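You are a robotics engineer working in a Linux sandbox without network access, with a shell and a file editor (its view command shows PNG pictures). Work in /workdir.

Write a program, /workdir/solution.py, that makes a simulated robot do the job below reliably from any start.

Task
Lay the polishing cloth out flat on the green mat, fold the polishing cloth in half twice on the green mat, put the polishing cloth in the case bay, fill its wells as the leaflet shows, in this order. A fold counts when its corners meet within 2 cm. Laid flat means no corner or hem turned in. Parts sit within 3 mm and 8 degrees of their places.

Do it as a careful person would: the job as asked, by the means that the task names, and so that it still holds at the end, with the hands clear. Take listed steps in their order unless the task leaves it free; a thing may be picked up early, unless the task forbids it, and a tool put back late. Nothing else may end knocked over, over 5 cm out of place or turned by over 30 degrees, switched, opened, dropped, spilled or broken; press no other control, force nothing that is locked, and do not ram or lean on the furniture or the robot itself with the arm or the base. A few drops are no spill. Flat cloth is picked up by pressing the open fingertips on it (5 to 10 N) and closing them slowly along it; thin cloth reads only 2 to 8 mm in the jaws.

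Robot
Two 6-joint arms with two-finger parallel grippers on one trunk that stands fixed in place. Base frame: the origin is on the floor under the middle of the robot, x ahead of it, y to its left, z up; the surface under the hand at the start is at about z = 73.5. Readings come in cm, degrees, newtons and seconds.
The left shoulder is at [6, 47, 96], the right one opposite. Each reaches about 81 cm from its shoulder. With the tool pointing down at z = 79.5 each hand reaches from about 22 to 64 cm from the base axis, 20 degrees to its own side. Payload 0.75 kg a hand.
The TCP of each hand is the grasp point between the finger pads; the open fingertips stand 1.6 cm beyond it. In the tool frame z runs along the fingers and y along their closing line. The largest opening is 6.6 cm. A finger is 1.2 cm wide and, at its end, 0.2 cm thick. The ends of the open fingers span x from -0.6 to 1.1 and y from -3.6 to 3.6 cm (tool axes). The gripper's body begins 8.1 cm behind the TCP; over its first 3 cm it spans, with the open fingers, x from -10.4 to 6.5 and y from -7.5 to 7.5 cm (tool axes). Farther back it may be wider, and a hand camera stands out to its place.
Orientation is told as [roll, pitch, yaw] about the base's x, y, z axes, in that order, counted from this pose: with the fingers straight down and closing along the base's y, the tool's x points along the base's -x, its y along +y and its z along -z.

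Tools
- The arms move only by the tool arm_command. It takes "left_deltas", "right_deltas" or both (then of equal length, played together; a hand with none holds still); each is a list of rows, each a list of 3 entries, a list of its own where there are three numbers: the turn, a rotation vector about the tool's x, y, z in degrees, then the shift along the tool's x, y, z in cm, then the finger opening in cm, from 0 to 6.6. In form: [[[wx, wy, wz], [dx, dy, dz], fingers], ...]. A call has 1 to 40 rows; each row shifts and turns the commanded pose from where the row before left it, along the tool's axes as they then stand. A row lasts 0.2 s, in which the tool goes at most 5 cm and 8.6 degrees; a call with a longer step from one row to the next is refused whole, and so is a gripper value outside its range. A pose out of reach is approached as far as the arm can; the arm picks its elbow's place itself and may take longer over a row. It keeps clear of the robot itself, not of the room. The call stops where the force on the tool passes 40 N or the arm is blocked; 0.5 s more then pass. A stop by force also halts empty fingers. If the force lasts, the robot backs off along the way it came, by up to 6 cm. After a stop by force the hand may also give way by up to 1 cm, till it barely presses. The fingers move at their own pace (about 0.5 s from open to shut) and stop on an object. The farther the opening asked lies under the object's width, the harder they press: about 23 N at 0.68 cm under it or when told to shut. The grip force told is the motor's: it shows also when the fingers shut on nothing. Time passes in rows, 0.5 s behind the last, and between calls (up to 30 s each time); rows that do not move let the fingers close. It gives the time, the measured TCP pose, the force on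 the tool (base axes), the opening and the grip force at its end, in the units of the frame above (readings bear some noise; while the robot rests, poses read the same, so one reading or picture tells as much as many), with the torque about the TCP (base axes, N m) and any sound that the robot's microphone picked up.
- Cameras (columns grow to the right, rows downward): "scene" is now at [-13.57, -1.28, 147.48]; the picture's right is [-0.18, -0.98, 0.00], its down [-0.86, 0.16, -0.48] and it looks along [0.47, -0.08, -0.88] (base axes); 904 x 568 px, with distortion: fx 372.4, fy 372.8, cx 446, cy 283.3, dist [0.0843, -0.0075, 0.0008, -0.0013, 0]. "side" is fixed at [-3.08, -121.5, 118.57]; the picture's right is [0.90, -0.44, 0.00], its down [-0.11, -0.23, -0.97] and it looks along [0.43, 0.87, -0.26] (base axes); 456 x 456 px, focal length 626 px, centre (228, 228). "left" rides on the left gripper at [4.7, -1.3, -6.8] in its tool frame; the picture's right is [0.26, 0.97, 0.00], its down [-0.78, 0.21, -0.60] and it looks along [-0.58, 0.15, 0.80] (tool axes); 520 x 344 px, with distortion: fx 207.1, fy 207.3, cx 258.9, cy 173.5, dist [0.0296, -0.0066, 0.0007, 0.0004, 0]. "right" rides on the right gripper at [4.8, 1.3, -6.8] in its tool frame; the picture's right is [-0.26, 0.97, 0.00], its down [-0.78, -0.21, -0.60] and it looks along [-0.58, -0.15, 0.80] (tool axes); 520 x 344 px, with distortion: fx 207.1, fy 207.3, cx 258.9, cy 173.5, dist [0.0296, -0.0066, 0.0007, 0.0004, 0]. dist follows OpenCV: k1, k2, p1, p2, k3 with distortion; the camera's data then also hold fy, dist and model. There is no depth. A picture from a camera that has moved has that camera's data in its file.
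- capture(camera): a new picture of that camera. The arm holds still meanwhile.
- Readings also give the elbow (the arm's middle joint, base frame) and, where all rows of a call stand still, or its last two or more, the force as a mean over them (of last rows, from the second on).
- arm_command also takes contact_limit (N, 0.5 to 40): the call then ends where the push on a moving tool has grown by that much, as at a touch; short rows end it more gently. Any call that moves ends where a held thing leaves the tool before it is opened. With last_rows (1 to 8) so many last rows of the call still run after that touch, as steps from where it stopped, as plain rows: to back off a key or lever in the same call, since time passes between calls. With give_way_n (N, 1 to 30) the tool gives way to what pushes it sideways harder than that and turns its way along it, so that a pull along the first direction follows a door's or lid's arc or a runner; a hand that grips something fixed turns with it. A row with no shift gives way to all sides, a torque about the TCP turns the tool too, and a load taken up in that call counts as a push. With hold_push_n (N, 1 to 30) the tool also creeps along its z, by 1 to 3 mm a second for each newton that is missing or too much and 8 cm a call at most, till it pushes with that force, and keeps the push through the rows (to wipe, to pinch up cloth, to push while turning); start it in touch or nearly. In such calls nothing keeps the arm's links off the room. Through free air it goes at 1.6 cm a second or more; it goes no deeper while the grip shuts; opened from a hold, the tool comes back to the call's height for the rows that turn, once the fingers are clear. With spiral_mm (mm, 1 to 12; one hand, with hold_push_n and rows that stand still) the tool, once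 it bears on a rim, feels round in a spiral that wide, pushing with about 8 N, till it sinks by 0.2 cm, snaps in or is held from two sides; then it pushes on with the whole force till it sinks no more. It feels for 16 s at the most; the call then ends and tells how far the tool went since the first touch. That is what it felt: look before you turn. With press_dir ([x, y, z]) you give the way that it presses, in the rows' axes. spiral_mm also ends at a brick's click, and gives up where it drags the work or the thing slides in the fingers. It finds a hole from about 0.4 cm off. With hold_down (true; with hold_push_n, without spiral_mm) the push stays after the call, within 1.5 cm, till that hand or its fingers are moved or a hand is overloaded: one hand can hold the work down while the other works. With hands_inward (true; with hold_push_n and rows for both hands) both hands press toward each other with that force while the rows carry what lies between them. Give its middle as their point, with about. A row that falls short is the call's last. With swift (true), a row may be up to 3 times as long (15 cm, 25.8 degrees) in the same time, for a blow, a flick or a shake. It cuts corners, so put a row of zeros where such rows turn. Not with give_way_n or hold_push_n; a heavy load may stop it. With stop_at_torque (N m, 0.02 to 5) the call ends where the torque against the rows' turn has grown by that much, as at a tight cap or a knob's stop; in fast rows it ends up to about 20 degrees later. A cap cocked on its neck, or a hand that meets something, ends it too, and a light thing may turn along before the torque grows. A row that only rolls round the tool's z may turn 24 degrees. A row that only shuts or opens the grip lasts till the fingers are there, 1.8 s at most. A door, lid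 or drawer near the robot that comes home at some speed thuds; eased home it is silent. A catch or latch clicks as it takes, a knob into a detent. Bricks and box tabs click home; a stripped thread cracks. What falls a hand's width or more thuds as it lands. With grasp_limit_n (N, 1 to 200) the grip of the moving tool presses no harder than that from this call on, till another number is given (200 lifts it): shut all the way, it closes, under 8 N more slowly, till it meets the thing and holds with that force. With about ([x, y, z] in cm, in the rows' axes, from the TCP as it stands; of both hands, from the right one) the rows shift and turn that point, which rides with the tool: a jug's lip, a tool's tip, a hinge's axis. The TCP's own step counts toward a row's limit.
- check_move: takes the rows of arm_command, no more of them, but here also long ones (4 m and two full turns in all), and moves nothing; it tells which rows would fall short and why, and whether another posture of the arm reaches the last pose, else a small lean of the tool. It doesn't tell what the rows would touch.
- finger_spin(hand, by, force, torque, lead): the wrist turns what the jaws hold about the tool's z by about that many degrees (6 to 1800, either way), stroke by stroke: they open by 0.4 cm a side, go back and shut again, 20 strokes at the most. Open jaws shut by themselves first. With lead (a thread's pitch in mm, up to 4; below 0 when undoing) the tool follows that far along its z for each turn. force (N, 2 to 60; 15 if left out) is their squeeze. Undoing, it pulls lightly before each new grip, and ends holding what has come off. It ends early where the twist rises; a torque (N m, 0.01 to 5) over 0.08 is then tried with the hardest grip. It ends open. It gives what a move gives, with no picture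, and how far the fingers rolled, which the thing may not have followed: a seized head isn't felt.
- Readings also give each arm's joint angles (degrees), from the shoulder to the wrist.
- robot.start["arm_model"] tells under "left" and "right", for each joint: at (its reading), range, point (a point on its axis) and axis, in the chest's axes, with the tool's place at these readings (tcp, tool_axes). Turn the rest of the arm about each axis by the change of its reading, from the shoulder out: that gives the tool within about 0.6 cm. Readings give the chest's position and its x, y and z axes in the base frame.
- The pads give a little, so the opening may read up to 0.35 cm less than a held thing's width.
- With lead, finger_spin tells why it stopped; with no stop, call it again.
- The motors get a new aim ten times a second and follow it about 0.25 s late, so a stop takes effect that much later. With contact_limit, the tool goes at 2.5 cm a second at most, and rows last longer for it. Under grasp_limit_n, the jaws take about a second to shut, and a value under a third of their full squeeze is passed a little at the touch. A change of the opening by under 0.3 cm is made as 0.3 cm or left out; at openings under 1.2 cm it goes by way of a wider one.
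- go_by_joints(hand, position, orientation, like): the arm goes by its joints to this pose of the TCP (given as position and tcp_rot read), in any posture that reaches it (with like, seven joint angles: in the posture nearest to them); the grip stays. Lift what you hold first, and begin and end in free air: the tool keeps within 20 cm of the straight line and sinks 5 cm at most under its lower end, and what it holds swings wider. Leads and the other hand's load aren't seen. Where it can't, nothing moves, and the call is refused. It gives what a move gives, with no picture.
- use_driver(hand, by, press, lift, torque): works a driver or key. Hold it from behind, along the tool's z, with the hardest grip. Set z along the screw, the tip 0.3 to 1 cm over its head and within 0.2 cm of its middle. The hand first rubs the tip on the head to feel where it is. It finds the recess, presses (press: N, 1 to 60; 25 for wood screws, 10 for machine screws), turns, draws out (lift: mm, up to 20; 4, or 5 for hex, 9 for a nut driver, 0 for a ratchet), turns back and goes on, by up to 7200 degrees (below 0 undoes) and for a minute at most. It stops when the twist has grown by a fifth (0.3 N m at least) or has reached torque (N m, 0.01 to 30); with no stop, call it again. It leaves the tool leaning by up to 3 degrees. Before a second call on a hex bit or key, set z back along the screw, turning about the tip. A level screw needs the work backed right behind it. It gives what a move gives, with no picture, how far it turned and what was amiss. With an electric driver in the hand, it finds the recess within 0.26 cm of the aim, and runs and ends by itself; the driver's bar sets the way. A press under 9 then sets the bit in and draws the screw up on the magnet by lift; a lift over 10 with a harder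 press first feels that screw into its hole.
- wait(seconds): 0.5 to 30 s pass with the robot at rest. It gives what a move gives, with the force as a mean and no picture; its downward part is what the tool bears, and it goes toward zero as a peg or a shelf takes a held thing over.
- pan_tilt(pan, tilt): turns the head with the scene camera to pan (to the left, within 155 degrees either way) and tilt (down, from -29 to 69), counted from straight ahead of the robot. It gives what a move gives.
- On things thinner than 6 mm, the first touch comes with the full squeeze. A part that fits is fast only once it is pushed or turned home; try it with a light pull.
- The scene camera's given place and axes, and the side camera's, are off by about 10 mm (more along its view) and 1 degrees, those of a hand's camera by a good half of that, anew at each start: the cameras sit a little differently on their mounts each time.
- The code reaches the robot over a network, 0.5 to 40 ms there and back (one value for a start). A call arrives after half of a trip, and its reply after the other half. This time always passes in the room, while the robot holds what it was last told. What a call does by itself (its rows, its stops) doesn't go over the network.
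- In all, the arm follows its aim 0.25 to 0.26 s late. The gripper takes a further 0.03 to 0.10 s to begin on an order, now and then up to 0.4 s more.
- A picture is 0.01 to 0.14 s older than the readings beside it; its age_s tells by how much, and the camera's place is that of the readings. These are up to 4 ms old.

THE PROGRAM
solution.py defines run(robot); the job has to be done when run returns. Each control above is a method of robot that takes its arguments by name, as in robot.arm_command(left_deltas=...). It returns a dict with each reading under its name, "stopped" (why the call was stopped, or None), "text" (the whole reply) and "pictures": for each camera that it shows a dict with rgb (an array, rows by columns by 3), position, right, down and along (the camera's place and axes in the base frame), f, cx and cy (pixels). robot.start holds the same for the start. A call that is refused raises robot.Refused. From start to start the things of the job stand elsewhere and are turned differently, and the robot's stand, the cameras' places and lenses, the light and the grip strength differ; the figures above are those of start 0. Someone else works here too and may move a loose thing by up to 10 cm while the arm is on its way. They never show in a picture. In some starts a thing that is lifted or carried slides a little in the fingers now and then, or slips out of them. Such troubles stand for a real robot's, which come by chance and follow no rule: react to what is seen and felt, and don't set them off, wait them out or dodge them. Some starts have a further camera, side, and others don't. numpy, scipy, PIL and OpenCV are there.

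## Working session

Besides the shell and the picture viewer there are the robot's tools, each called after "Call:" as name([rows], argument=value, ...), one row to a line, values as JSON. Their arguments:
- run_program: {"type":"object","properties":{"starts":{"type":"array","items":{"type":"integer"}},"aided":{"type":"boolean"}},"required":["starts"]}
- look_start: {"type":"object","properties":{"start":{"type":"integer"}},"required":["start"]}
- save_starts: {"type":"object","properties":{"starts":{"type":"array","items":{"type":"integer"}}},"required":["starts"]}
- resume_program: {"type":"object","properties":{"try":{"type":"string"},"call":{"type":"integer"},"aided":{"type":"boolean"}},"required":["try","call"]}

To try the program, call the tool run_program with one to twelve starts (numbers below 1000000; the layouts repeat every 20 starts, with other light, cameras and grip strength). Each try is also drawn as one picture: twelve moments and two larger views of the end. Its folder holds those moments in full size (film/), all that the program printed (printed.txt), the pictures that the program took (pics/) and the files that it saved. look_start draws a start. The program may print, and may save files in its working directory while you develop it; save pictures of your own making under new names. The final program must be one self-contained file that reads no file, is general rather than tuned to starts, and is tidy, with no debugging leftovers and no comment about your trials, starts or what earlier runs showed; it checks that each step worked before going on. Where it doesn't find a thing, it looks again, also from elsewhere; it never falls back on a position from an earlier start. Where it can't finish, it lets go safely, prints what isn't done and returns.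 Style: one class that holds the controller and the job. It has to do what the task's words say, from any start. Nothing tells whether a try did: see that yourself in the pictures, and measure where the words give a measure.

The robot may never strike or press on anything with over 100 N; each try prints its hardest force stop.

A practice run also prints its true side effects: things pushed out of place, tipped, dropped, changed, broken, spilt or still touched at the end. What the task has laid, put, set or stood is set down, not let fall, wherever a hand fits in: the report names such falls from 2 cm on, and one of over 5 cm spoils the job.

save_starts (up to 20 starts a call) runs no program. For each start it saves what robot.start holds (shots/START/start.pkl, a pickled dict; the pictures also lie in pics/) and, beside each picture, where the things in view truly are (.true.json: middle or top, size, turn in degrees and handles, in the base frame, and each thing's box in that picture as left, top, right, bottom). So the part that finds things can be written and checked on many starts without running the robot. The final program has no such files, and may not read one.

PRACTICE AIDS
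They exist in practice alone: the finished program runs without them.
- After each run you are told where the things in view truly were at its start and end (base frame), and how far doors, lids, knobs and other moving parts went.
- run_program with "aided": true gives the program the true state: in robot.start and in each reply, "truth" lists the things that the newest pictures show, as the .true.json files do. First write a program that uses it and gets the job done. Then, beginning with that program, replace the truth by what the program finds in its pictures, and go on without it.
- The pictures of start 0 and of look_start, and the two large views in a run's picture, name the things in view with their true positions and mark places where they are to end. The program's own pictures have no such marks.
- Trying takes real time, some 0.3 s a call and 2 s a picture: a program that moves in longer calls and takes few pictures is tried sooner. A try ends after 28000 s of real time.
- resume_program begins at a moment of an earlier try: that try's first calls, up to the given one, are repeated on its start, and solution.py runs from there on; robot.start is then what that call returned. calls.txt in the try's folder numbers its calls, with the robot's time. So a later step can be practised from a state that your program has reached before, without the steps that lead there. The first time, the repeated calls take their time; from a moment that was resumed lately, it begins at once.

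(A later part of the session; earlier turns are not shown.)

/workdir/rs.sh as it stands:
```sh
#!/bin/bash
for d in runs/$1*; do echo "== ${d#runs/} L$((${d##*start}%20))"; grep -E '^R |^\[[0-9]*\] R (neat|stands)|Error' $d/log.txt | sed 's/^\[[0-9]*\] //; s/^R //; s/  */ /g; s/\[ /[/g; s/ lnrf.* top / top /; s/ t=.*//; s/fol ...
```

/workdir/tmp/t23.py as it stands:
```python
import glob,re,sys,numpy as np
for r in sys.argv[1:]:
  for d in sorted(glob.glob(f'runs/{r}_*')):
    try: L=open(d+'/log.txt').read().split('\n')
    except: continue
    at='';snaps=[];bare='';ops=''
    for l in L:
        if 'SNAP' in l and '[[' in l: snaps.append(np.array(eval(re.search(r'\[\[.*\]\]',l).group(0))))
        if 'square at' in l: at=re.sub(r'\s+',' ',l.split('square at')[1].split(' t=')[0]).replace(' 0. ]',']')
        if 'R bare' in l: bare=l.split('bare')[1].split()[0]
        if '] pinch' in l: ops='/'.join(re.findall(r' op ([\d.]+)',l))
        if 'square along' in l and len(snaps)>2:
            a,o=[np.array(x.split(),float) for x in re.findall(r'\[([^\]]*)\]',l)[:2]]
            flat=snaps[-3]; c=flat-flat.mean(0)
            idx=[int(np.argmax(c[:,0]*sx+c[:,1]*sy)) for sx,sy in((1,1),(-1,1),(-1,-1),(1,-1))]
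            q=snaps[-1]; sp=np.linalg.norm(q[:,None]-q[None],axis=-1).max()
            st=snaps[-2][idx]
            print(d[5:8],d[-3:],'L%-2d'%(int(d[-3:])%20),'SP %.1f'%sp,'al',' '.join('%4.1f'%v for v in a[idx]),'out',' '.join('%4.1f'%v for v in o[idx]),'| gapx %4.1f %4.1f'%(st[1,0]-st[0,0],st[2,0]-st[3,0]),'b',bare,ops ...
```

Call:
run_program(starts=[680,682,684,686,687,690,691,692,696,697,698,699], aided=true)

```text
start 680: the program ran to its end; ended at 236 s after 187 calls; force stops 2, the hardest at 40 N; side effects: none; picture: runs/110_start680/film.png
truly, at the start (base frame, cm): polishing cloth middle [51.6, 38.3, 74.9], its own corners [[55.9, 45.3, 72.0], [48.5, 39.8, 73.6], [42.4, 30.1, 73.6], [62.6, 35.7, 73.6]], 27% lying open; green mat top [51.0, 6.0, 73.7], turned -90.0 degrees; case bay top [56.5, -25.0, 73.9], turned -90.0 degrees; lens spray middle [32.7, -27.9, 77.9], turned 76.0 degrees; dust blower middle [41.3, -27.1, 77.9], turned -83.0 degrees; swab tube middle [33.2, -17.2, 77.3], turned -169.0 degrees; dusting brush middle [42.0, -33.3, 77.1], turned -109.0 degrees; grease pot middle [41.3, -20.6, 75.3], turned 159.0 degrees; colour filter middle [36.6, -38.0, 75.1], turned -121.0 degrees; colour filter middle [49.3, -49.5, 75.1], turned 172.0 degrees; optics care case middle [56.5, -30.0, 74.7], turned -90.0 degrees; narrow copper plate middle [37.0, -49.5, 74.9], turned -90.0 degrees; wide copper plate middle [37.0, -54.5, 74.9], turned -90.0 degrees; plate rest middle [37.0, -58.5, 74.1], turned 0.0 degrees
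truly, at the end (base frame, cm): polishing cloth middle [41.9, 12.4, 75.0], its own corners [[44.1, 20.4, 73.8], [35.7, 16.2, 73.9], [49.2, 18.7, 73.8], [48.7, 20.9, 73.8]], 31% lying open; green mat top [51.0, 6.0, 73.7], turned -90.0 degrees; case bay top [56.5, -25.0, 73.9], turned -90.0 degrees; lens spray middle [32.7, -27.9, 77.9], turned 76.0 degrees; dust blower middle [41.3, -27.1, 77.9], turned -83.0 degrees; swab tube middle [33.2, -17.2, 77.3], turned -169.0 degrees; dusting brush middle [42.0, -33.3, 77.1], turned -109.0 degrees; grease pot middle [41.3, -20.6, 75.3], turned 159.0 degrees; colour filter middle [36.6, -38.0, 75.1], turned -121.0 degrees; colour filter middle [49.3, -49.5, 75.1], turned 172.0 degrees; narrow copper plate middle [37.0, -49.5, 74.9], turned -90.0 degrees; wide copper plate middle [37.0, -54.5, 74.9], turned -90.0 degrees; plate rest middle [37.0, -58.5, 74.1], turned 0.0 degrees; wide copper plate middle [37.0, -61.3, 74.9], turned -90.0 degrees; narrow copper plate middle [37.0, -66.7, 74.9], turned -90.0 degrees; lower cell frame middle [47.0, -60.0, 74.1], turned -90.0 degrees

start 682: the program ran to its end; ended at 266 s after 212 calls; force stops 3, the hardest at 40 N; side effects: none; picture: runs/110_start682/film.png
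truly, at the start (base frame, cm): polishing cloth middle [46.0, 44.3, 74.4], its own corners [[39.6, 51.6, 64.7], [42.0, 45.5, 73.6], [42.3, 31.7, 73.6], [53.0, 46.0, 73.8]], 24% lying open; green mat top [46.0, 11.0, 73.7], turned -90.0 degrees; case bay top [51.5, -20.0, 73.9], turned -90.0 degrees; lens spray middle [27.3, -31.9, 77.9], turned 96.0 degrees; dust blower middle [34.7, -25.3, 77.9], turned -6.0 degrees; swab tube middle [39.6, -44.9, 77.3], turned 174.0 degrees; dusting brush middle [33.4, -31.0, 77.1], turned 92.0 degrees; grease pot middle [27.3, -12.3, 75.3], turned -8.0 degrees; colour filter middle [34.8, -18.8, 75.1], turned -117.0 degrees; colour filter middle [34.9, -37.1, 75.1], turned 33.0 degrees; optics care case middle [51.5, -25.0, 74.7], turned -90.0 degrees; narrow copper plate middle [32.0, -44.5, 74.9], turned -90.0 degrees; wide copper plate middle [32.0, -49.5, 74.9], turned -90.0 degrees; leaflet middle [77.0, -18.2, 86.8], turned -90.0 degrees; plate rest middle [32.0, -53.5, 74.1], turned 0.0 degrees
truly, at the end (base frame, cm): polishing cloth middle [38.1, 7.7, 74.2], its own corners [[45.6, 14.9, 74.1], [45.4, 14.0, 74.0], [45.3, 13.5, 73.8], [45.2, 14.8, 74.6]], 26% lying open; green mat top [46.0, 11.0, 73.7], turned -90.0 degrees; case bay top [51.5, -20.0, 73.9], turned -90.0 degrees; lens spray middle [27.3, -31.9, 77.9], turned 96.0 degrees; dust blower middle [34.7, -25.3, 77.9], turned -6.0 degrees; swab tube middle [39.6, -44.9, 77.3], turned 174.0 degrees; dusting brush middle [33.4, -31.0, 77.1], turned 92.0 degrees; grease pot middle [27.3, -12.3, 75.3], turned -8.0 degrees; colour filter middle [34.8, -18.8, 75.1], turned -117.0 degrees; colour filter middle [34.9, -37.1, 75.1], turned 33.0 degrees; wide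 copper plate middle [32.0, -49.5, 74.9], turned -90.0 degrees; narrow copper plate middle [32.0, -44.5, 74.9], turned -90.0 degrees; wide copper plate middle [32.0, -56.3, 74.9], turned -90.0 degrees; plate rest middle [32.0, -53.5, 74.1], turned 0.0 degrees; narrow copper plate middle [32.0, -61.7, 74.9], turned -90.0 degrees; lower cell frame middle [42.0, -55.0, 74.1], turned -90.0 degrees

start 684: the program ran to its end; ended at 199 s after 149 calls; force stops 0; side effects: none; picture: runs/110_start684/film.png
truly, at the start (base frame, cm): polishing cloth middle [50.1, 27.2, 75.3], its own corners [[50.8, 34.2, 73.6], [46.3, 26.8, 73.6], [49.2, 13.9, 73.8], [59.5, 32.4, 73.6]], 26% lying open; green mat top [51.0, 1.0, 73.7], turned -90.0 degrees; case bay top [56.5, -30.0, 73.9], turned -90.0 degrees; lens spray middle [31.9, -44.8, 77.9], turned -91.0 degrees; dust blower middle [39.4, -31.6, 77.9], turned 161.0 degrees; swab tube middle [41.1, -40.1, 77.3], turned 78.0 degrees; dusting brush middle [38.8, -25.9, 77.1], turned -176.0 degrees; grease pot middle [33.8, -20.1, 75.3], turned -129.0 degrees; colour filter middle [33.2, -39.1, 75.1], turned -27.0 degrees; colour filter middle [32.5, -31.4, 75.1], turned -113.0 degrees; optics care case middle [56.5, -35.0, 74.7], turned -90.0 degrees; narrow copper plate middle [37.0, -54.5, 74.9], turned -90.0 degrees
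truly, at the end (base frame, cm): polishing cloth middle [39.9, 3.7, 74.1], its own corners [[46.0, 18.2, 73.8], [45.9, -10.6, 73.8], [46.3, -10.3, 74.3], [45.8, 18.0, 74.2]], 47% lying open; green mat top [51.0, 1.0, 73.7], turned -90.0 degrees; case bay top [56.5, -30.0, 73.9], turned -90.0 degrees; lens spray middle [31.9, -44.8, 77.9], turned -91.0 degrees; dust blower middle [39.4, -31.6, 77.9], turned 161.0 degrees; swab tube middle [41.1, -40.1, 77.3], turned 78.0 degrees; dusting brush middle [38.8, -25.9, 77.1], turned -176.0 degrees; grease pot middle [33.8, -20.1, 75.3], turned -129.0 degrees; colour filter middle [33.2, -39.1, 75.1], turned -27.0 degrees; colour filter middle [32.5, -31.4, 75.1], turned -113.0 degrees; narrow copper plate middle [37.0, -54.5, 74.9], turned -90.0 degrees; wide copper plate middle [37.0, -59.5, 74.9], turned -90.0 degrees; plate rest middle [37.0, -63.5, 74.1], turned 0.0 degrees; wide copper plate middle [37.0, -66.3, 74.9], turned -90.0 degrees; narrow copper plate middle [37.0, -71.7, 74.9], turned -90.0 degrees; lower cell frame middle [47.0, -65.0, 74.1], turned -90.0 degrees

start 686: the program ran to its end; ended at 237 s after 189 calls; force stops 0; side effects: none; picture: runs/110_start686/film.png
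truly, at the start (base frame, cm): polishing cloth middle [48.9, 33.3, 75.1], its own corners [[54.1, 39.4, 74.1], [46.3, 36.4, 73.6], [38.2, 24.5, 73.8], [60.5, 33.7, 73.6]], 31% lying open; green mat top [46.0, 6.0, 73.7], turned -90.0 degrees; case bay top [51.5, -25.0, 73.9], turned -90.0 degrees; lens spray middle [27.2, -37.1, 77.9], turned 3.0 degrees; dust blower middle [35.7, -38.6, 77.9], turned -172.0 degrees; swab tube middle [27.4, -18.0, 77.3], turned 63.0 degrees; dusting brush middle [33.2, -16.8, 77.1], turned 59.0 degrees; grease pot middle [36.1, -29.6, 75.3], turned 61.0 degrees; colour filter middle [42.8, -48.6, 75.1], turned 167.0 degrees; colour filter middle [29.3, -22.8, 75.1], turned -178.0 degrees; optics care case middle [51.5, -30.0, 74.7], turned -90.0 degrees; narrow copper plate middle [32.0, -49.5, 74.9], turned -90.0 degrees; leaflet middle [77.6, -19.7, 86.8], turned -93.0 degrees
truly, at the end (base frame, cm): polishing cloth middle [43.1, 8.3, 73.9], its own corners [[30.4, 24.9, 74.2], [27.0, -4.7, 73.8], [56.2, -8.1, 74.2], [55.2, 20.6, 73.8]], 94% lying open; green mat top [46.0, 6.0, 73.7], turned -90.0 degrees; case bay top [51.5, -25.0, 73.9], turned -90.0 degrees; lens spray middle [27.2, -37.1, 77.9], turned 3.0 degrees; dust blower middle [35.7, -38.6, 77.9], turned -172.0 degrees; swab tube middle [27.4, -18.0, 77.3], turned 63.0 degrees; dusting brush middle [33.2, -16.8, 77.1], turned 59.0 degrees; grease pot middle [36.1, -29.6, 75.3], turned 61.0 degrees; colour filter middle [42.8, -48.6, 75.1], turned 167.0 degrees; colour filter middle [29.3, -22.8, 75.1], turned -178.0 degrees; narrow copper plate middle [32.0, -49.5, 74.9], turned -90.0 degrees; wide copper plate middle [32.0, -54.5, 74.9], turned -90.0 degrees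; plate rest middle [32.0, -58.5, 74.1], turned 0.0 degrees; wide copper plate middle [32.0, -61.3, 74.9], turned -90.0 degrees; narrow copper plate middle [32.0, -66.7, 74.9], turned -90.0 degrees; lower cell frame middle [42.0, -60.0, 74.1], turned -90.0 degrees

start 687: the program ran to its end; ended at 206 s after 158 calls; force stops 0; side effects: none; picture: runs/110_start687/film.png
truly, at the start (base frame, cm): polishing cloth middle [44.8, 22.6, 75.2], its own corners [[48.9, 28.4, 74.7], [41.8, 24.7, 73.6], [36.3, 14.6, 73.8], [55.6, 21.6, 73.6]], 25% lying open; green mat top [51.0, -4.0, 73.7], turned -90.0 degrees; case bay top [56.5, -35.0, 73.9], turned -90.0 degrees; lens spray middle [33.5, -46.0, 77.9], turned -143.0 degrees; dust blower middle [41.6, -35.1, 77.9], turned -109.0 degrees; swab tube middle [30.6, -26.1, 77.3], turned -20.0 degrees; dusting brush middle [32.9, -50.8, 77.1], turned 14.0 degrees; grease pot middle [36.7, -27.6, 75.3], turned 53.0 degrees; colour filter middle [40.0, -41.1, 75.1], turned -78.0 degrees; colour filter middle [34.5, -39.5, 75.1], turned -114.0 degrees; optics care case middle [56.5, -40.0, 74.7], turned -90.0 degrees; narrow copper plate middle [37.0, -59.5, 74.9], turned -90.0 degrees; wide copper plate middle [37.0, -64.5, 74.9], turned -90.0 degrees; leaflet middle [81.0, -27.8, 86.8], turned -91.0 degrees; plate rest middle [37.0, -68.5, 74.1], turned 0.0 degrees; lower cell frame middle [47.0, -70.0, 74.1], turned -90.0 degrees
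truly, at the end (base frame, cm): polishing cloth middle [42.1, -0.6, 74.9], its own corners [[45.3, 4.5, 73.9], [36.9, 7.1, 73.8], [51.6, -1.2, 73.8], [52.4, 2.8, 73.8]], 31% lying open; green mat top [51.0, -4.0, 73.7], turned -90.0 degrees; case bay top [56.5, -35.0, 73.9], turned -90.0 degrees; lens spray middle [33.5, -46.0, 77.9], turned -143.0 degrees; dust blower middle [41.6, -35.1, 77.9], turned -109.0 degrees; swab tube middle [30.6, -26.1, 77.3], turned -20.0 degrees; dusting brush middle [32.9, -50.8, 77.1], turned 14.0 degrees; grease pot middle [36.7, -27.6, 75.3], turned 53.0 degrees; colour filter middle [40.0, -41.1, 75.1], turned -78.0 degrees; colour filter middle [34.5, -39.5, 75.1], turned -114.0 degrees; narrow copper plate middle [37.0, -59.5, 74.9], turned -90.0 degrees; wide copper plate middle [37.0, -64.5, 74.9], turned -90.0 degrees; plate rest middle [37.0, -68.5, 74.1], turned 0.0 degrees; wide copper plate middle [37.0, -71.3, 74.9], turned -90.0 degrees

start 690: the program ran to its end; ended at 259 s after 210 calls; force stops 0; side effects: none; picture: runs/110_start690/film.png
truly, at the start (base frame, cm): polishing cloth middle [52.9, 33.4, 75.2], its own corners [[55.7, 40.6, 74.0], [49.8, 33.8, 73.6], [48.8, 22.7, 73.8], [61.7, 35.8, 73.6]], 23% lying open; green mat top [46.0, 11.0, 73.7], turned -90.0 degrees; case bay top [51.5, -20.0, 73.9], turned -90.0 degrees; lens spray middle [38.0, -10.2, 77.9], turned 1.0 degrees; dust blower middle [35.4, -16.2, 77.9], turned -94.0 degrees; swab tube middle [35.5, -36.8, 77.3], turned -8.0 degrees; dusting brush middle [28.3, -29.5, 77.1], turned -26.0 degrees; grease pot middle [29.6, -22.3, 75.3], turned -70.0 degrees; colour filter middle [34.4, -31.9, 75.1], turned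 98.0 degrees; colour filter middle [28.8, -14.8, 75.1], turned 86.0 degrees; optics care case middle [51.5, -25.0, 74.7], turned -90.0 degrees; narrow copper plate middle [32.0, -44.5, 74.9], turned -90.0 degrees; wide copper plate middle [32.0, -49.5, 74.9], turned -90.0 degrees; leaflet middle [77.5, -18.4, 86.8], turned -88.0 degrees; plate rest middle [32.0, -53.5, 74.1], turned 0.0 degrees; lower cell frame middle [42.0, -55.0, 74.1], turned -90.0 degrees
truly, at the end (base frame, cm): polishing cloth middle [39.7, 10.6, 74.9], its own corners [[47.1, 16.4, 74.0], [46.5, 15.8, 73.8], [46.4, 14.2, 73.8], [47.4, 14.0, 74.3]], 18% lying open; green mat top [46.0, 11.0, 73.7], turned -90.0 degrees; case bay top [51.5, -20.0, 73.9], turned -90.0 degrees; lens spray middle [38.0, -10.2, 77.9], turned 1.0 degrees; dust blower middle [35.4, -16.2, 77.9], turned -94.0 degrees; swab tube middle [35.5, -36.8, 77.3], turned -8.0 degrees; dusting brush middle [28.3, -29.5, 77.1], turned -26.0 degrees; grease pot middle [29.6, -22.3, 75.3], turned -70.0 degrees; colour filter middle [34.4, -31.9, 75.1], turned 98.0 degrees; colour filter middle [28.8, -14.8, 75.1], turned 86.0 degrees; wide copper plate middle [32.0, -49.5, 74.9], turned -90.0 degrees; narrow copper plate middle [32.0, -44.5, 74.9], turned -90.0 degrees; wide copper plate middle [32.0, -56.3, 74.9], turned -90.0 degrees; plate rest middle [32.0, -53.5, 74.1], turned 0.0 degrees; narrow copper plate middle [32.0, -61.7, 74.9], turned -90.0 degrees; lower cell frame middle [42.0, -55.0, 74.1], turned -90.0 degrees

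start 691: the program ran to its end; ended at 213 s after 172 calls; force stops 0; side effects: none; picture: runs/110_start691/film.png
truly, at the start (base frame, cm): polishing cloth middle [51.0, 36.2, 75.2], its own corners [[56.2, 41.9, 74.3], [47.5, 38.7, 73.6], [40.8, 27.7, 73.9], [62.0, 33.3, 73.6]], 28% lying open; green mat top [51.0, 11.0, 73.7], turned -90.0 degrees; case bay top [56.5, -20.0, 73.9], turned -90.0 degrees; lens spray middle [39.2, -21.0, 77.9], turned -94.0 degrees; dust blower middle [41.4, -31.5, 77.9], turned 17.0 degrees; swab tube middle [43.1, -42.2, 77.3], turned -54.0 degrees; dusting brush middle [41.6, -13.8, 77.1], turned -69.0 degrees; grease pot middle [49.8, -44.0, 75.3], turned 5.0 degrees; colour filter middle [32.0, -37.3, 75.1], turned -30.0 degrees; colour filter middle [35.0, -28.4, 75.1], turned -117.0 degrees; optics care case middle [56.5, -25.0, 74.7], turned -90.0 degrees; narrow copper plate middle [37.0, -44.5, 74.9], turned -90.0 degrees; wide copper plate middle [37.0, -49.5, 74.9], turned -90.0 degrees; plate rest middle [37.0, -53.5, 74.1], turned 0.0 degrees; wide copper plate middle [37.0, -56.3, 74.9], turned -90.0 degrees; lower cell frame middle [47.0, -55.0, 74.1], turned -90.0 degrees
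truly, at the end (base frame, cm): polishing cloth middle [40.1, 7.6, 74.0], its own corners [[46.3, 22.2, 73.8], [46.0, -6.6, 73.8], [46.5, -6.4, 74.5], [45.9, 22.2, 74.4]], 48% lying open; green mat top [51.0, 11.0, 73.7], turned -90.0 degrees; case bay top [56.5, -20.0, 73.9], turned -90.0 degrees; lens spray middle [39.2, -21.0, 77.9], turned -94.0 degrees; dust blower middle [41.4, -31.5, 77.9], turned 17.0 degrees; swab tube middle [43.1, -42.2, 77.3], turned -54.0 degrees; dusting brush middle [41.6, -13.8, 77.1], turned -69.0 degrees; grease pot middle [49.8, -44.0, 75.3], turned 5.0 degrees; colour filter middle [32.0, -37.3, 75.1], turned -30.0 degrees; colour filter middle [35.0, -28.4, 75.1], turned -117.0 degrees; wide copper plate middle [37.0, -49.5, 74.9], turned -90.0 degrees; narrow copper plate middle [37.0, -44.5, 74.9], turned -90.0 degrees; wide copper plate middle [37.0, -56.3, 74.9], turned -90.0 degrees; plate rest middle [37.0, -53.5, 74.1], turned 0.0 degrees; narrow copper plate middle [37.0, -61.7, 74.9], turned -90.0 degrees; lower cell frame middle [47.0, -55.0, 74.1], turned -90.0 degrees

start 692: the program ran to its end; ended at 199 s after 145 calls; force stops 8, the hardest at 40 N; side effects: none; picture: runs/110_start692/film.png
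truly, at the start (base frame, cm): polishing cloth middle [50.8, 38.4, 75.1], its own corners [[52.9, 45.4, 74.0], [47.3, 39.9, 73.6], [49.0, 25.7, 73.8], [61.3, 42.4, 73.6]], 27% lying open; green mat top [51.0, 11.0, 73.7], turned -90.0 degrees; case bay top [56.5, -20.0, 73.9], turned -90.0 degrees; lens spray middle [41.3, -34.6, 77.9], turned -125.0 degrees; dust blower middle [42.2, -20.0, 77.9], turned -95.0 degrees; swab tube middle [50.9, -44.0, 77.3], turned -162.0 degrees; dusting brush middle [41.7, -12.5, 77.1], turned -78.0 degrees; grease pot middle [33.4, -24.7, 75.3], turned 11.0 degrees; colour filter middle [34.7, -33.0, 75.1], turned -140.0 degrees; colour filter middle [34.5, -16.0, 75.1], turned 169.0 degrees; narrow copper plate middle [37.0, -44.5, 74.9], turned -90.0 degrees; optics care case middle [56.5, -25.0, 74.7], turned -90.0 degrees
truly, at the end (base frame, cm): polishing cloth middle [44.4, 13.3, 74.7], its own corners [[35.8, 27.3, 73.8], [42.2, 2.2, 73.8], [44.8, -0.7, 73.9], [57.8, 21.9, 73.8]], 45% lying open; green mat top [51.0, 11.0, 73.7], turned -90.0 degrees; case bay top [56.5, -20.0, 73.9], turned -90.0 degrees; lens spray middle [41.3, -34.6, 77.9], turned -125.0 degrees; dust blower middle [42.2, -20.0, 77.9], turned -95.0 degrees; swab tube middle [50.9, -44.0, 77.3], turned -162.0 degrees; dusting brush middle [41.7, -12.5, 77.1], turned -78.0 degrees; grease pot middle [33.4, -24.7, 75.3], turned 11.0 degrees; colour filter middle [34.7, -33.0, 75.1], turned -140.0 degrees; colour filter middle [34.5, -16.0, 75.1], turned 169.0 degrees; wide copper plate middle [37.0, -49.5, 74.9], turned -90.0 degrees; narrow copper plate middle [37.0, -44.5, 74.9], turned -90.0 degrees; wide copper plate middle [37.0, -56.3, 74.9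], turned -90.0 degrees; plate rest middle [37.0, -53.5, 74.1], turned 0.0 degrees; narrow copper plate middle [37.0, -61.7, 74.9], turned -90.0 degrees; lower cell frame middle [47.0, -55.0, 74.1], turned -90.0 degrees

start 696: the program ran to its end; ended at 298 s after 252 calls; force stops 0; side effects: none; picture: runs/110_start696/film.png
truly, at the start (base frame, cm): polishing cloth middle [53.9, 31.5, 75.1], its own corners [[58.1, 37.3, 74.4], [50.8, 34.1, 73.6], [44.5, 22.0, 73.8], [65.3, 31.5, 73.6]], 29% lying open; green mat top [51.0, 6.0, 73.7], turned -90.0 degrees; case bay top [56.5, -25.0, 73.9], turned -90.0 degrees; lens spray middle [40.6, -23.8, 77.9], turned 167.0 degrees; dust blower middle [41.1, -33.0, 77.9], turned -13.0 degrees; swab tube middle [41.8, -40.3, 77.3], turned -88.0 degrees; dusting brush middle [33.5, -26.9, 77.1], turned 90.0 degrees; grease pot middle [31.8, -33.6, 75.3], turned 25.0 degrees; colour filter middle [59.1, -48.8, 75.1], turned -75.0 degrees; colour filter middle [41.4, -15.6, 75.1], turned 53.0 degrees; optics care case middle [56.5, -30.0, 74.7], turned -90.0 degrees; narrow copper plate middle [37.0, -49.5, 74.9], turned -90.0 degrees; wide copper plate middle [37.0, -54.5, 74.9], turned -90.0 degrees
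truly, at the end (base frame, cm): polishing cloth middle [40.1, 6.2, 74.1], its own corners [[47.2, 20.1, 73.8], [45.9, -8.5, 73.8], [46.7, -7.1, 74.6], [44.9, 21.1, 73.8]], 48% lying open; green mat top [51.0, 6.0, 73.7], turned -90.0 degrees; case bay top [56.5, -25.0, 73.9], turned -90.0 degrees; lens spray middle [40.6, -23.8, 77.9], turned 167.0 degrees; dust blower middle [41.1, -33.0, 77.9], turned -13.0 degrees; swab tube middle [41.8, -40.3, 77.3], turned -88.0 degrees; dusting brush middle [33.5, -26.9, 77.1], turned 90.0 degrees; grease pot middle [31.8, -33.6, 75.3], turned 25.0 degrees; colour filter middle [59.1, -48.8, 75.1], turned -75.0 degrees; colour filter middle [41.4, -15.6, 75.1], turned 53.0 degrees; narrow copper plate middle [37.0, -49.5, 74.9], turned -90.0 degrees; wide copper plate middle [37.0, -54.5, 74.9], turned -90.0 degrees; plate rest middle [37.0, -58.5, 74.1], turned 0.0 degrees; wide copper plate middle [37.0, -61.3, 74.9], turned -90.0 degrees; narrow copper plate middle [37.0, -66.7, 74.9], turned -90.0 degrees; lower cell frame middle [47.0, -60.0, 74.1], turned -90.0 degrees

start 697: the program ran to its end; ended at 248 s after 193 calls; force stops 1, the hardest at 40 N; side effects: none; picture: runs/110_start697/film.png
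truly, at the start (base frame, cm): polishing cloth middle [44.2, 39.7, 74.5], its own corners [[40.0, 45.7, 63.8], [41.1, 39.7, 73.6], [39.2, 27.4, 73.6], [52.0, 40.5, 73.6]], 22% lying open; green mat top [46.0, 6.0, 73.7], turned -90.0 degrees; case bay top [51.5, -25.0, 73.9], turned -90.0 degrees; lens spray middle [26.7, -16.2, 77.9], turned -145.0 degrees; dust blower middle [31.6, -36.1, 77.9], turned 172.0 degrees; swab tube middle [31.1, -28.8, 77.3], turned 33.0 degrees; dusting brush middle [38.8, -39.2, 77.1], turned -89.0 degrees; grease pot middle [33.9, -17.9, 75.3], turned -84.0 degrees; colour filter middle [27.8, -42.2, 75.1], turned -81.0 degrees; colour filter middle [36.7, -24.0, 75.1], turned -114.0 degrees; optics care case middle [51.5, -30.0, 74.7], turned -90.0 degrees; narrow copper plate middle [32.0, -49.5, 74.9], turned -90.0 degrees; wide copper plate middle [32.0, -54.5, 74.9], turned -90.0 degrees; leaflet middle [76.1, -25.0, 86.8], turned -89.0 degrees
truly, at the end (base frame, cm): polishing cloth middle [44.8, 5.5, 73.9], its own corners [[29.0, 18.2, 74.3], [32.8, -11.4, 73.8], [52.0, -6.8, 73.8], [54.6, 21.6, 73.8]], 87% lying open; green mat top [46.0, 6.0, 73.7], turned -90.0 degrees; case bay top [51.5, -25.0, 73.9], turned -90.0 degrees; lens spray middle [26.7, -16.2, 77.9], turned -145.0 degrees; dust blower middle [31.6, -36.1, 77.9], turned 172.0 degrees; swab tube middle [31.1, -28.8, 77.3], turned 33.0 degrees; dusting brush middle [38.8, -39.2, 77.1], turned -89.0 degrees; grease pot middle [33.9, -17.9, 75.3], turned -84.0 degrees; colour filter middle [27.8, -42.2, 75.1], turned -81.0 degrees; colour filter middle [36.7, -24.0, 75.1], turned -114.0 degrees; narrow copper plate middle [32.0, -49.5, 74.9], turned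 -90.0 degrees; wide copper plate middle [32.0, -54.5, 74.9], turned -90.0 degrees; wide copper plate middle [32.0, -61.3, 74.9], turned -90.0 degrees; plate rest middle [32.0, -58.5, 74.1], turned 0.0 degrees; narrow copper plate middle [32.0, -66.7, 74.9], turned -90.0 degrees; lower cell frame middle [42.0, -60.0, 74.1], turned -90.0 degrees

start 698: the program ran to its end; ended at 199 s after 157 calls; force stops 1, the hardest at 40 N; side effects: none; picture: runs/110_start698/film.png
truly, at the start (base frame, cm): polishing cloth middle [54.7, 29.1, 75.2], its own corners [[58.3, 35.4, 74.8], [51.5, 30.9, 73.6], [46.8, 17.5, 73.8], [65.4, 31.7, 73.6]], 29% lying open; green mat top [51.0, 1.0, 73.7], turned -90.0 degrees; case bay top [56.5, -30.0, 73.9], turned -90.0 degrees; lens spray middle [42.5, -37.4, 77.9], turned -29.0 degrees; dust blower middle [39.7, -30.0, 77.9], turned 77.0 degrees; swab tube middle [30.9, -32.7, 77.3], turned 176.0 degrees; dusting brush middle [33.3, -27.2, 77.1], turned 138.0 degrees; grease pot middle [33.4, -38.2, 75.3], turned -158.0 degrees; colour filter middle [34.7, -45.6, 75.1], turned -137.0 degrees; colour filter middle [37.0, -22.0, 75.1], turned 104.0 degrees; optics care case middle [56.5, -35.0, 74.7], turned -90.0 degrees; narrow copper plate middle [37.0, -54.5, 74.9], turned -90.0 degrees
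truly, at the end (base frame, cm): polishing cloth middle [39.4, 4.6, 74.1], its own corners [[47.2, 18.4, 73.8], [44.7, -10.1, 73.8], [44.9, -9.6, 74.6], [46.7, 18.5, 74.2]], 47% lying open; green mat top [51.0, 1.0, 73.7], turned -90.0 degrees; case bay top [56.5, -30.0, 73.9], turned -90.0 degrees; lens spray middle [42.5, -37.4, 77.9], turned -29.0 degrees; dust blower middle [39.7, -30.0, 77.9], turned 77.0 degrees; swab tube middle [30.9, -32.7, 77.3], turned 176.0 degrees; dusting brush middle [33.3, -27.2, 77.1], turned 138.0 degrees; grease pot middle [33.4, -38.2, 75.3], turned -158.0 degrees; colour filter middle [34.7, -45.6, 75.1], turned -137.0 degrees; colour filter middle [37.0, -22.0, 75.1], turned 104.0 degrees; narrow copper plate middle [37.0, -54.5, 74.9], turned -90.0 degrees; wide copper plate middle [37.0, -59.5, 74.9], turned -90.0 degrees; plate rest middle [37.0, -63.5, 74.1], turned 0.0 degrees; wide copper plate middle [37.0, -66.3, 74.9], turned -90.0 degrees; narrow copper plate middle [37.0, -71.7, 74.9], turned -90.0 degrees; lower cell frame middle [47.0, -65.0, 74.1], turned -90.0 degrees

start 699: the program ran to its end; ended at 237 s after 199 calls; force stops 2, the hardest at 40 N; side effects: none; picture: runs/110_start699/film.png
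truly, at the start (base frame, cm): polishing cloth middle [54.1, 36.4, 74.0], its own corners [[49.9, 42.3, 64.3], [50.6, 35.6, 73.6], [52.3, 21.6, 73.6], [65.8, 40.3, 70.2]], 29% lying open; green mat top [51.0, 1.0, 73.7], turned -90.0 degrees; case bay top [56.5, -30.0, 73.9], turned -90.0 degrees; lens spray middle [33.3, -28.9, 77.9], turned -7.0 degrees; dust blower middle [39.3, -36.7, 77.9], turned -105.0 degrees; swab tube middle [30.3, -50.6, 77.3], turned -45.0 degrees; dusting brush middle [41.6, -29.7, 77.1], turned -76.0 degrees; grease pot middle [38.9, -44.9, 75.3], turned -172.0 degrees; colour filter middle [31.4, -34.9, 75.1], turned -80.0 degrees; colour filter middle [37.0, -22.0, 75.1], turned 81.0 degrees; optics care case middle [56.5, -35.0, 74.7], turned -90.0 degrees; narrow copper plate middle [37.0, -54.5, 74.9], turned -90.0 degrees; wide copper plate middle [37.0, -59.5, 74.9], turned -90.0 degrees; plate rest middle [37.0, -63.5, 74.1], turned 0.0 degrees; wide copper plate middle [37.0, -66.3, 74.9], turned -90.0 degrees; lower cell frame middle [47.0, -65.0, 74.1], turned -90.0 degrees
truly, at the end (base frame, cm): polishing cloth middle [41.1, 3.5, 74.1], its own corners [[48.3, 17.2, 73.8], [48.6, -8.6, 73.8], [49.0, -9.1, 74.4], [49.6, 14.1, 73.8]], 47% lying open; green mat top [51.0, 1.0, 73.7], turned -90.0 degrees; case bay top [56.5, -30.0, 73.9], turned -90.0 degrees; lens spray middle [33.3, -28.9, 77.9], turned -7.0 degrees; dust blower middle [39.3, -36.7, 77.9], turned -105.0 degrees; swab tube middle [30.3, -50.6, 77.3], turned -45.0 degrees; dusting brush middle [41.6, -29.7, 77.1], turned -76.0 degrees; grease pot middle [38.9, -44.9, 75.3], turned -172.0 degrees; colour filter middle [31.4, -34.9, 75.1], turned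 -80.0 degrees; colour filter middle [37.0, -22.0, 75.1], turned 81.0 degrees; narrow copper plate middle [37.0, -54.5, 74.9], turned -90.0 degrees; wide copper plate middle [37.0, -59.5, 74.9], turned -90.0 degrees; plate rest middle [37.0, -63.5, 74.1], turned 0.0 degrees; wide copper plate middle [37.0, -66.3, 74.9], turned -90.0 degrees; narrow copper plate middle [37.0, -71.7, 74.9], turned -90.0 degrees; lower cell frame middle [47.0, -65.0, 74.1], turned -90.0 degrees
```

```bash
cd /workdir; ./rs.sh 110 900 | cut -c1-420; python3 tmp/t23.py 110 | cut -c1-120; cat tmp/cu2.py
```

```text
== 110_start680 L0
draw; A@95/28.3; spread; pull; flat@151 a869 top 0.6 over -1.5 #4; F1 0.20/0.30 a441 [15.2 30.2] @185 #5; V ('edge', 2.0) left bare 0.0 ops [0.13, 0.2] leans [0, 22] yaw 1; F2 0.13/0.20 a264 [16.8 19.8] SP 13.82 @232 #6;  [stops f2 l1 s0]
== 110_start682 L2
draw; A@95/29.0; spread; pull; flat@153 a871 top 0.5 over -2.4 #4; F1 0.21/0.21 a443 [15.3 29.9] @187 #5; V ('re', 0) left bare 1.1 ops [0.21, 0.3, 0.42] leans [0, 30] yaw 1; F2 0.21/0.30 a229 [15.6 15.6] SP 1.53 @262 #6;  [stops f3 l0 s0]
== 110_start684 L4
draw; A@97/28.7; pull; flat@126 a874 top 0.5 over -0.9 #3; F1 0.26/0.23 a443 [15.1 30.3] @162 #4; V ('edge', 1.3) left bare 0.0 ops [0.0, 0.26] leans [8, 26] yaw 0; F2 False 0.00/0.26 a404 [16.9 28.7] @195 #5;  [stops f0 l0 s0]
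== 110_start686 L6
draw; A@91/29.1; pull; B@172/27.5; A@228/29.3; timeout;  [stops f0 l0 s0]
== 110_start687 L7
draw; A@95/29.6; spread; flat@126 a867 top 1.1 over -1.2 #3; F1 0.30/0.26 a443 [15.1 30.3] @159 #4; V ('edge', 2.0) right bare 0.0 ops [0.18, 0.26] leans [2, 22] yaw 2; F2 0.18/0.26 a261 [17. 21.8] SP 16.88 @202 #5;  [stops f0 l0 s1]
== 110_start690 L10
draw; A@96/29.2; pull; flat@134 a864 top 1.1 over -1.5 #3; F1 0.22/0.22 a433 [14.9 30.2] @169 #4; V ('re', 0) left bare 2.0 ops [0.16, 0.19, 0.34] leans [0, 30] yaw 2; F2 0.16/0.19 a150 [10.1 16.4] SP 2.44 @255 #5;  [stops f0 l0 s1]
== 110_start691 L11
draw; A@96/29.1; pull; flat@131 a873 top 0.5 over -1.5 #3; F1 0.25 a441 [15.1 30.3] @180 #4; V ('edge', 1.3) left bare 0.0 ops [0.0, 0.21] leans [0, 22] yaw 1; F2 False 0.00/0.21 a408 [16.3 28.9] @210 #5;  [stops f0 l1 s0]
== 110_start692 L12
draw; A@99/29.4; pull; flat@134 a874 top 0.6 over -0.9 #3; fold_once False 0.27 a407 [21.9 28. ] @196 #4;  [stops f8 l2 s0]
== 110_start696 L16
draw; A@95/28.2; spread; pull; pull; pull; flat@215 a861 top 1.6 over -1.1 #6; F1 0.20 a454 [16.3 31.1] @263 #7; V ('edge', 2.0) left bare 0.0 ops [0.0, 0.22] leans [0, 26] yaw -3; F2 False 0.00/0.22 a411 [15.5 29.7] @294 #8;  [stops f0 l1 s0]
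== 110_start697 L17
draw; A@111/33.0; B@158/28.6; pull; A@240/31.9; timeout;  [stops f1 l1 s0]
== 110_start698 L18
draw; A@97/28.5; spread; flat@130 a868 top 0.9 over -0.2 #3; F1 0.21/0.23 a444 [15.3 30.2] @164 #4; V ('edge', 1.3) left bare 0.0 ops [0.0, 0.19] leans [4, 22] yaw -0; F2 False 0.00/0.19 a409 [16.4 29. ] @195 #5;  [stops f1 l0 s0]
== 110_start699 L19
draw; A@96/28.3; spread; flat@129 a872 top 0.7 over -0.9 #3; F1 0.21/0.26 a445 [15.1 30.3] @162 #4; V ('re', 10) left bare 1.1 ops [0.27, 0.0, 0.96] leans [6, 38] yaw 2; F2 False 0.96 a410 [16.4 29.3] @233 #5;  [stops f2 l1 s0]
110 680 L0  SP 13.8 al  4.6  0.0 -9.2  4.5 out  0.7  1.4 -0.5 -1.6 | gapx -0.1 -0.6 b  0.13/0.2  [-4.5 0.07] 15 cost 11 
110 682 L2  SP 1.5 al -0.2  0.2  0.0 -0.1 out  0.5  0.6 -0.3 -0.8 | gapx  0.0 -0.2 b  0.21/0.3  [-8.94 -8.07] 0 cost 9 r
110 687 L7  SP 16.9 al  5.8 -1.5 -10.3  6.0 out  1.0  0.8  1.2 -3.0 | gapx -0.1  0.1 b  0.18/0.26  [-9. -3.99] -15 cost 
110 690 L10 SP 2.4 al  0.5  0.2 -0.4 -0.5 out -1.1  1.3  0.7 -0.9 | gapx -0.5 -1.3 b  0.16/0.19  [-7.3 -8.18] 0 cost 9 r
import sys,glob,cv2,numpy as np
rows=[]
for r in sys.argv[1:]:
    r,a,b=r.split(':'); fs=sorted(glob.glob(f'runs/{r}/cu_*.png'))[int(a):int(b)]
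    ims=[cv2.resize(cv2.imread(f),(200,200)) for f in fs]; ims+=[ims[0]*0]*(8-len(ims)); rows.append(np.hstack(ims))
cv2.imwrite('tmp/m.png',np.vstack(rows))
```

```bash
cd /workdir; python3 - <<'EOF'
import glob,cv2,numpy as np
fs=sum([sorted(glob.glob(f'runs/110_start{n}/cu_*.png')) for n in (682,690,699,680,687)],[])
ims=[cv2.imread(f) for f in fs]; ims+=[ims[0]*0]*(-len(ims)%4)
cv2.imwrite('tmp/m.png',np.vstack([np.hstack(ims[i:i+4]) for i in range(0,len(ims),4)]))
EOF
grep -h "height" runs/110*/log.txt; sed -n '/SNAP 3/,$p' runs/110_start692/log.txt | cut -c1-230 | head -40
```

```text
height [ 0.12 -0.05  0.35] [-8.3, 6.5, 3.4]
height [ 0.02 -0.1   0.22] [1.2, -0.9, 2.2]
[96] SNAP 3 see t=134.1 [[-17.6, 17.0, 0.1], [-17.2, -12.1, 0.2], [12.1, -12.3, 0.5], [12.0, 17.3, 0.1]] top 74.3 open 0.99
    area 874 sides 30.0 30.1 over -0.9 | [-17.3  17.2] y-46 a90 b0.2 r31,32 d0.1 | [ 12.  -12.5] y136 a91 b0.2 r32,30 d0.1 | [-17.2 -12. ] y44 a96 b0.3 r30,31 d0.3 | [12.7 17.4] y-136 a83 b0.5 r32,32 d0.6
[96] flat? area 874 hems [29.9 30.  29.2 29.2] angles [83. 90. 96. 91.] blunt [0.5 0.2 0.3 0.2] over -0.9 t=134.1
R flat@134 a874 lnrf [29.6 29.1 29.3 29.6] diag [41.4 41.7] z [0.1 0.1 0.2 0.5] top 0.6 over -0.9 #3
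[98] edge 29.82 t=137.8
[99] edge 29.37 t=137.8
[109] miss [array([-0.27,  0.14]), array([-0.15, -0.03])] t=146.2
[109] down off [array([ 0.27, -0.14,  0.12]), array([0.15, 0.03, 0.18])] t=146.2 | l at [-2.2 15.6  0.2] lag [-0.7  0.  -1.8] yaw -104 lean 1 F [-9.6, 6.3, 21.7] op 4.88 gf 2.2 | r at [ -2.  -11.4   0.4] lag [-0.2 -0.3 -1.7] yaw 7
  [111] STOP stopped in row 6 (left hand): the held thing left the tool; the commanded pose is now the measured one
[112] pinch t=150.6 | l at [-3.  15.8  1.7] lag [-0.  0. -0.] yaw -103 lean 1 F [-2.0, 0.9, 0.9] op 0.0 gf 0.1 | r at [ -2.8 -11.5   1.5] lag [ 0.1  0.1 -0. ] yaw 77 lean 17 F [-12.6, -11.9, 0.3] op 0.2 gf 26.1
[114] edge 27.75 t=152.0
[124] miss [array([-0.06,  0.03])] t=160.2
[124] down off [array([ 0.06, -0.03,  0.07])] t=160.2 | l at [-0.9 15.4  0.2] lag [-0.5  0.  -1.5] yaw -104 lean 1 F [-7.0, 4.6, 18.1] op 4.83 gf 1.1
[127] pinch t=163.5 | l at [-1.7 15.4  1.3] lag [0.7 0.1 1.4] yaw -104 lean 1 F [5.3, -3.5, -9.8] op 0.27 gf 9.8
[127] strip at [-16.6  -2.    0. ] cost 16 t=163.5
  [128] STOP stopped in row 8 (left hand): the held thing left the tool; the commanded pose is now the measured one
  [131] STOP stopped in row 6 (right hand): the force on the tool passed its limit at 40 N (the readings are from after the stop); the commanded pose is now the measured one
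  [132] STOP stopped in row 5 (right hand): the force on the tool passed its limit at 40 N (the readings are from after the stop); the commanded pose is now the measured one
  [133] STOP stopped in row 7 (right hand): the force on the tool passed its limit at 40 N (the readings are from after the stop); the commanded pose is now the measured one
  [134] STOP stopped in row 5 (right hand): the force on the tool passed its limit at 40 N (the readings are from after the stop); the commanded pose is now the measured one
  [135] STOP stopped in row 6 (right hand): the force on the tool passed its limit at 40 N (the readings are from after the stop); the commanded pose is now the measured one
  [136] STOP stopped in row 6 (right hand): the force on the tool passed its limit at 40 N (the readings are from after the stop); the commanded pose is now the measured one
  [137] STOP stopped in row 7 (right hand): the force on the tool passed its limit at 40 N (the readings are from after the stop); the commanded pose is now the measured one
[138] dragged t=187.3 | r at [-12.1 -11.    1.3] lag [-0.9 -1.  -1. ] yaw 55 lean 3 F [14.0, 24.0, -2.0] op 0.2 gf 26.0
[143] SNAP 4 see t=195.6 [[-15.2, 16.3, 0.1], [-8.8, -8.8, 0.1], [-6.2, -11.7, 0.2], [6.8, 10.9, 0.1]] top 77.7 open 0.45
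    area 407 sides 21.9 28.0 over -1.6 | [-14.8  16.5] y-44 a92 b0.2 r19,18 d0.2 | [ 7.3 10.8] y-174 a100 b0.3 r10,30 d0.5 | [-14.9  -6.4] y2 a95 b0.2 r6,4 d1.0 | [ -6.4 -11.2] y127 a76 b0.2 r4,7 d1.3
R fold_once False 0.27 a407 [21.9 28. ]  @196 #4
fold1 gaps 3.9 22.7
```

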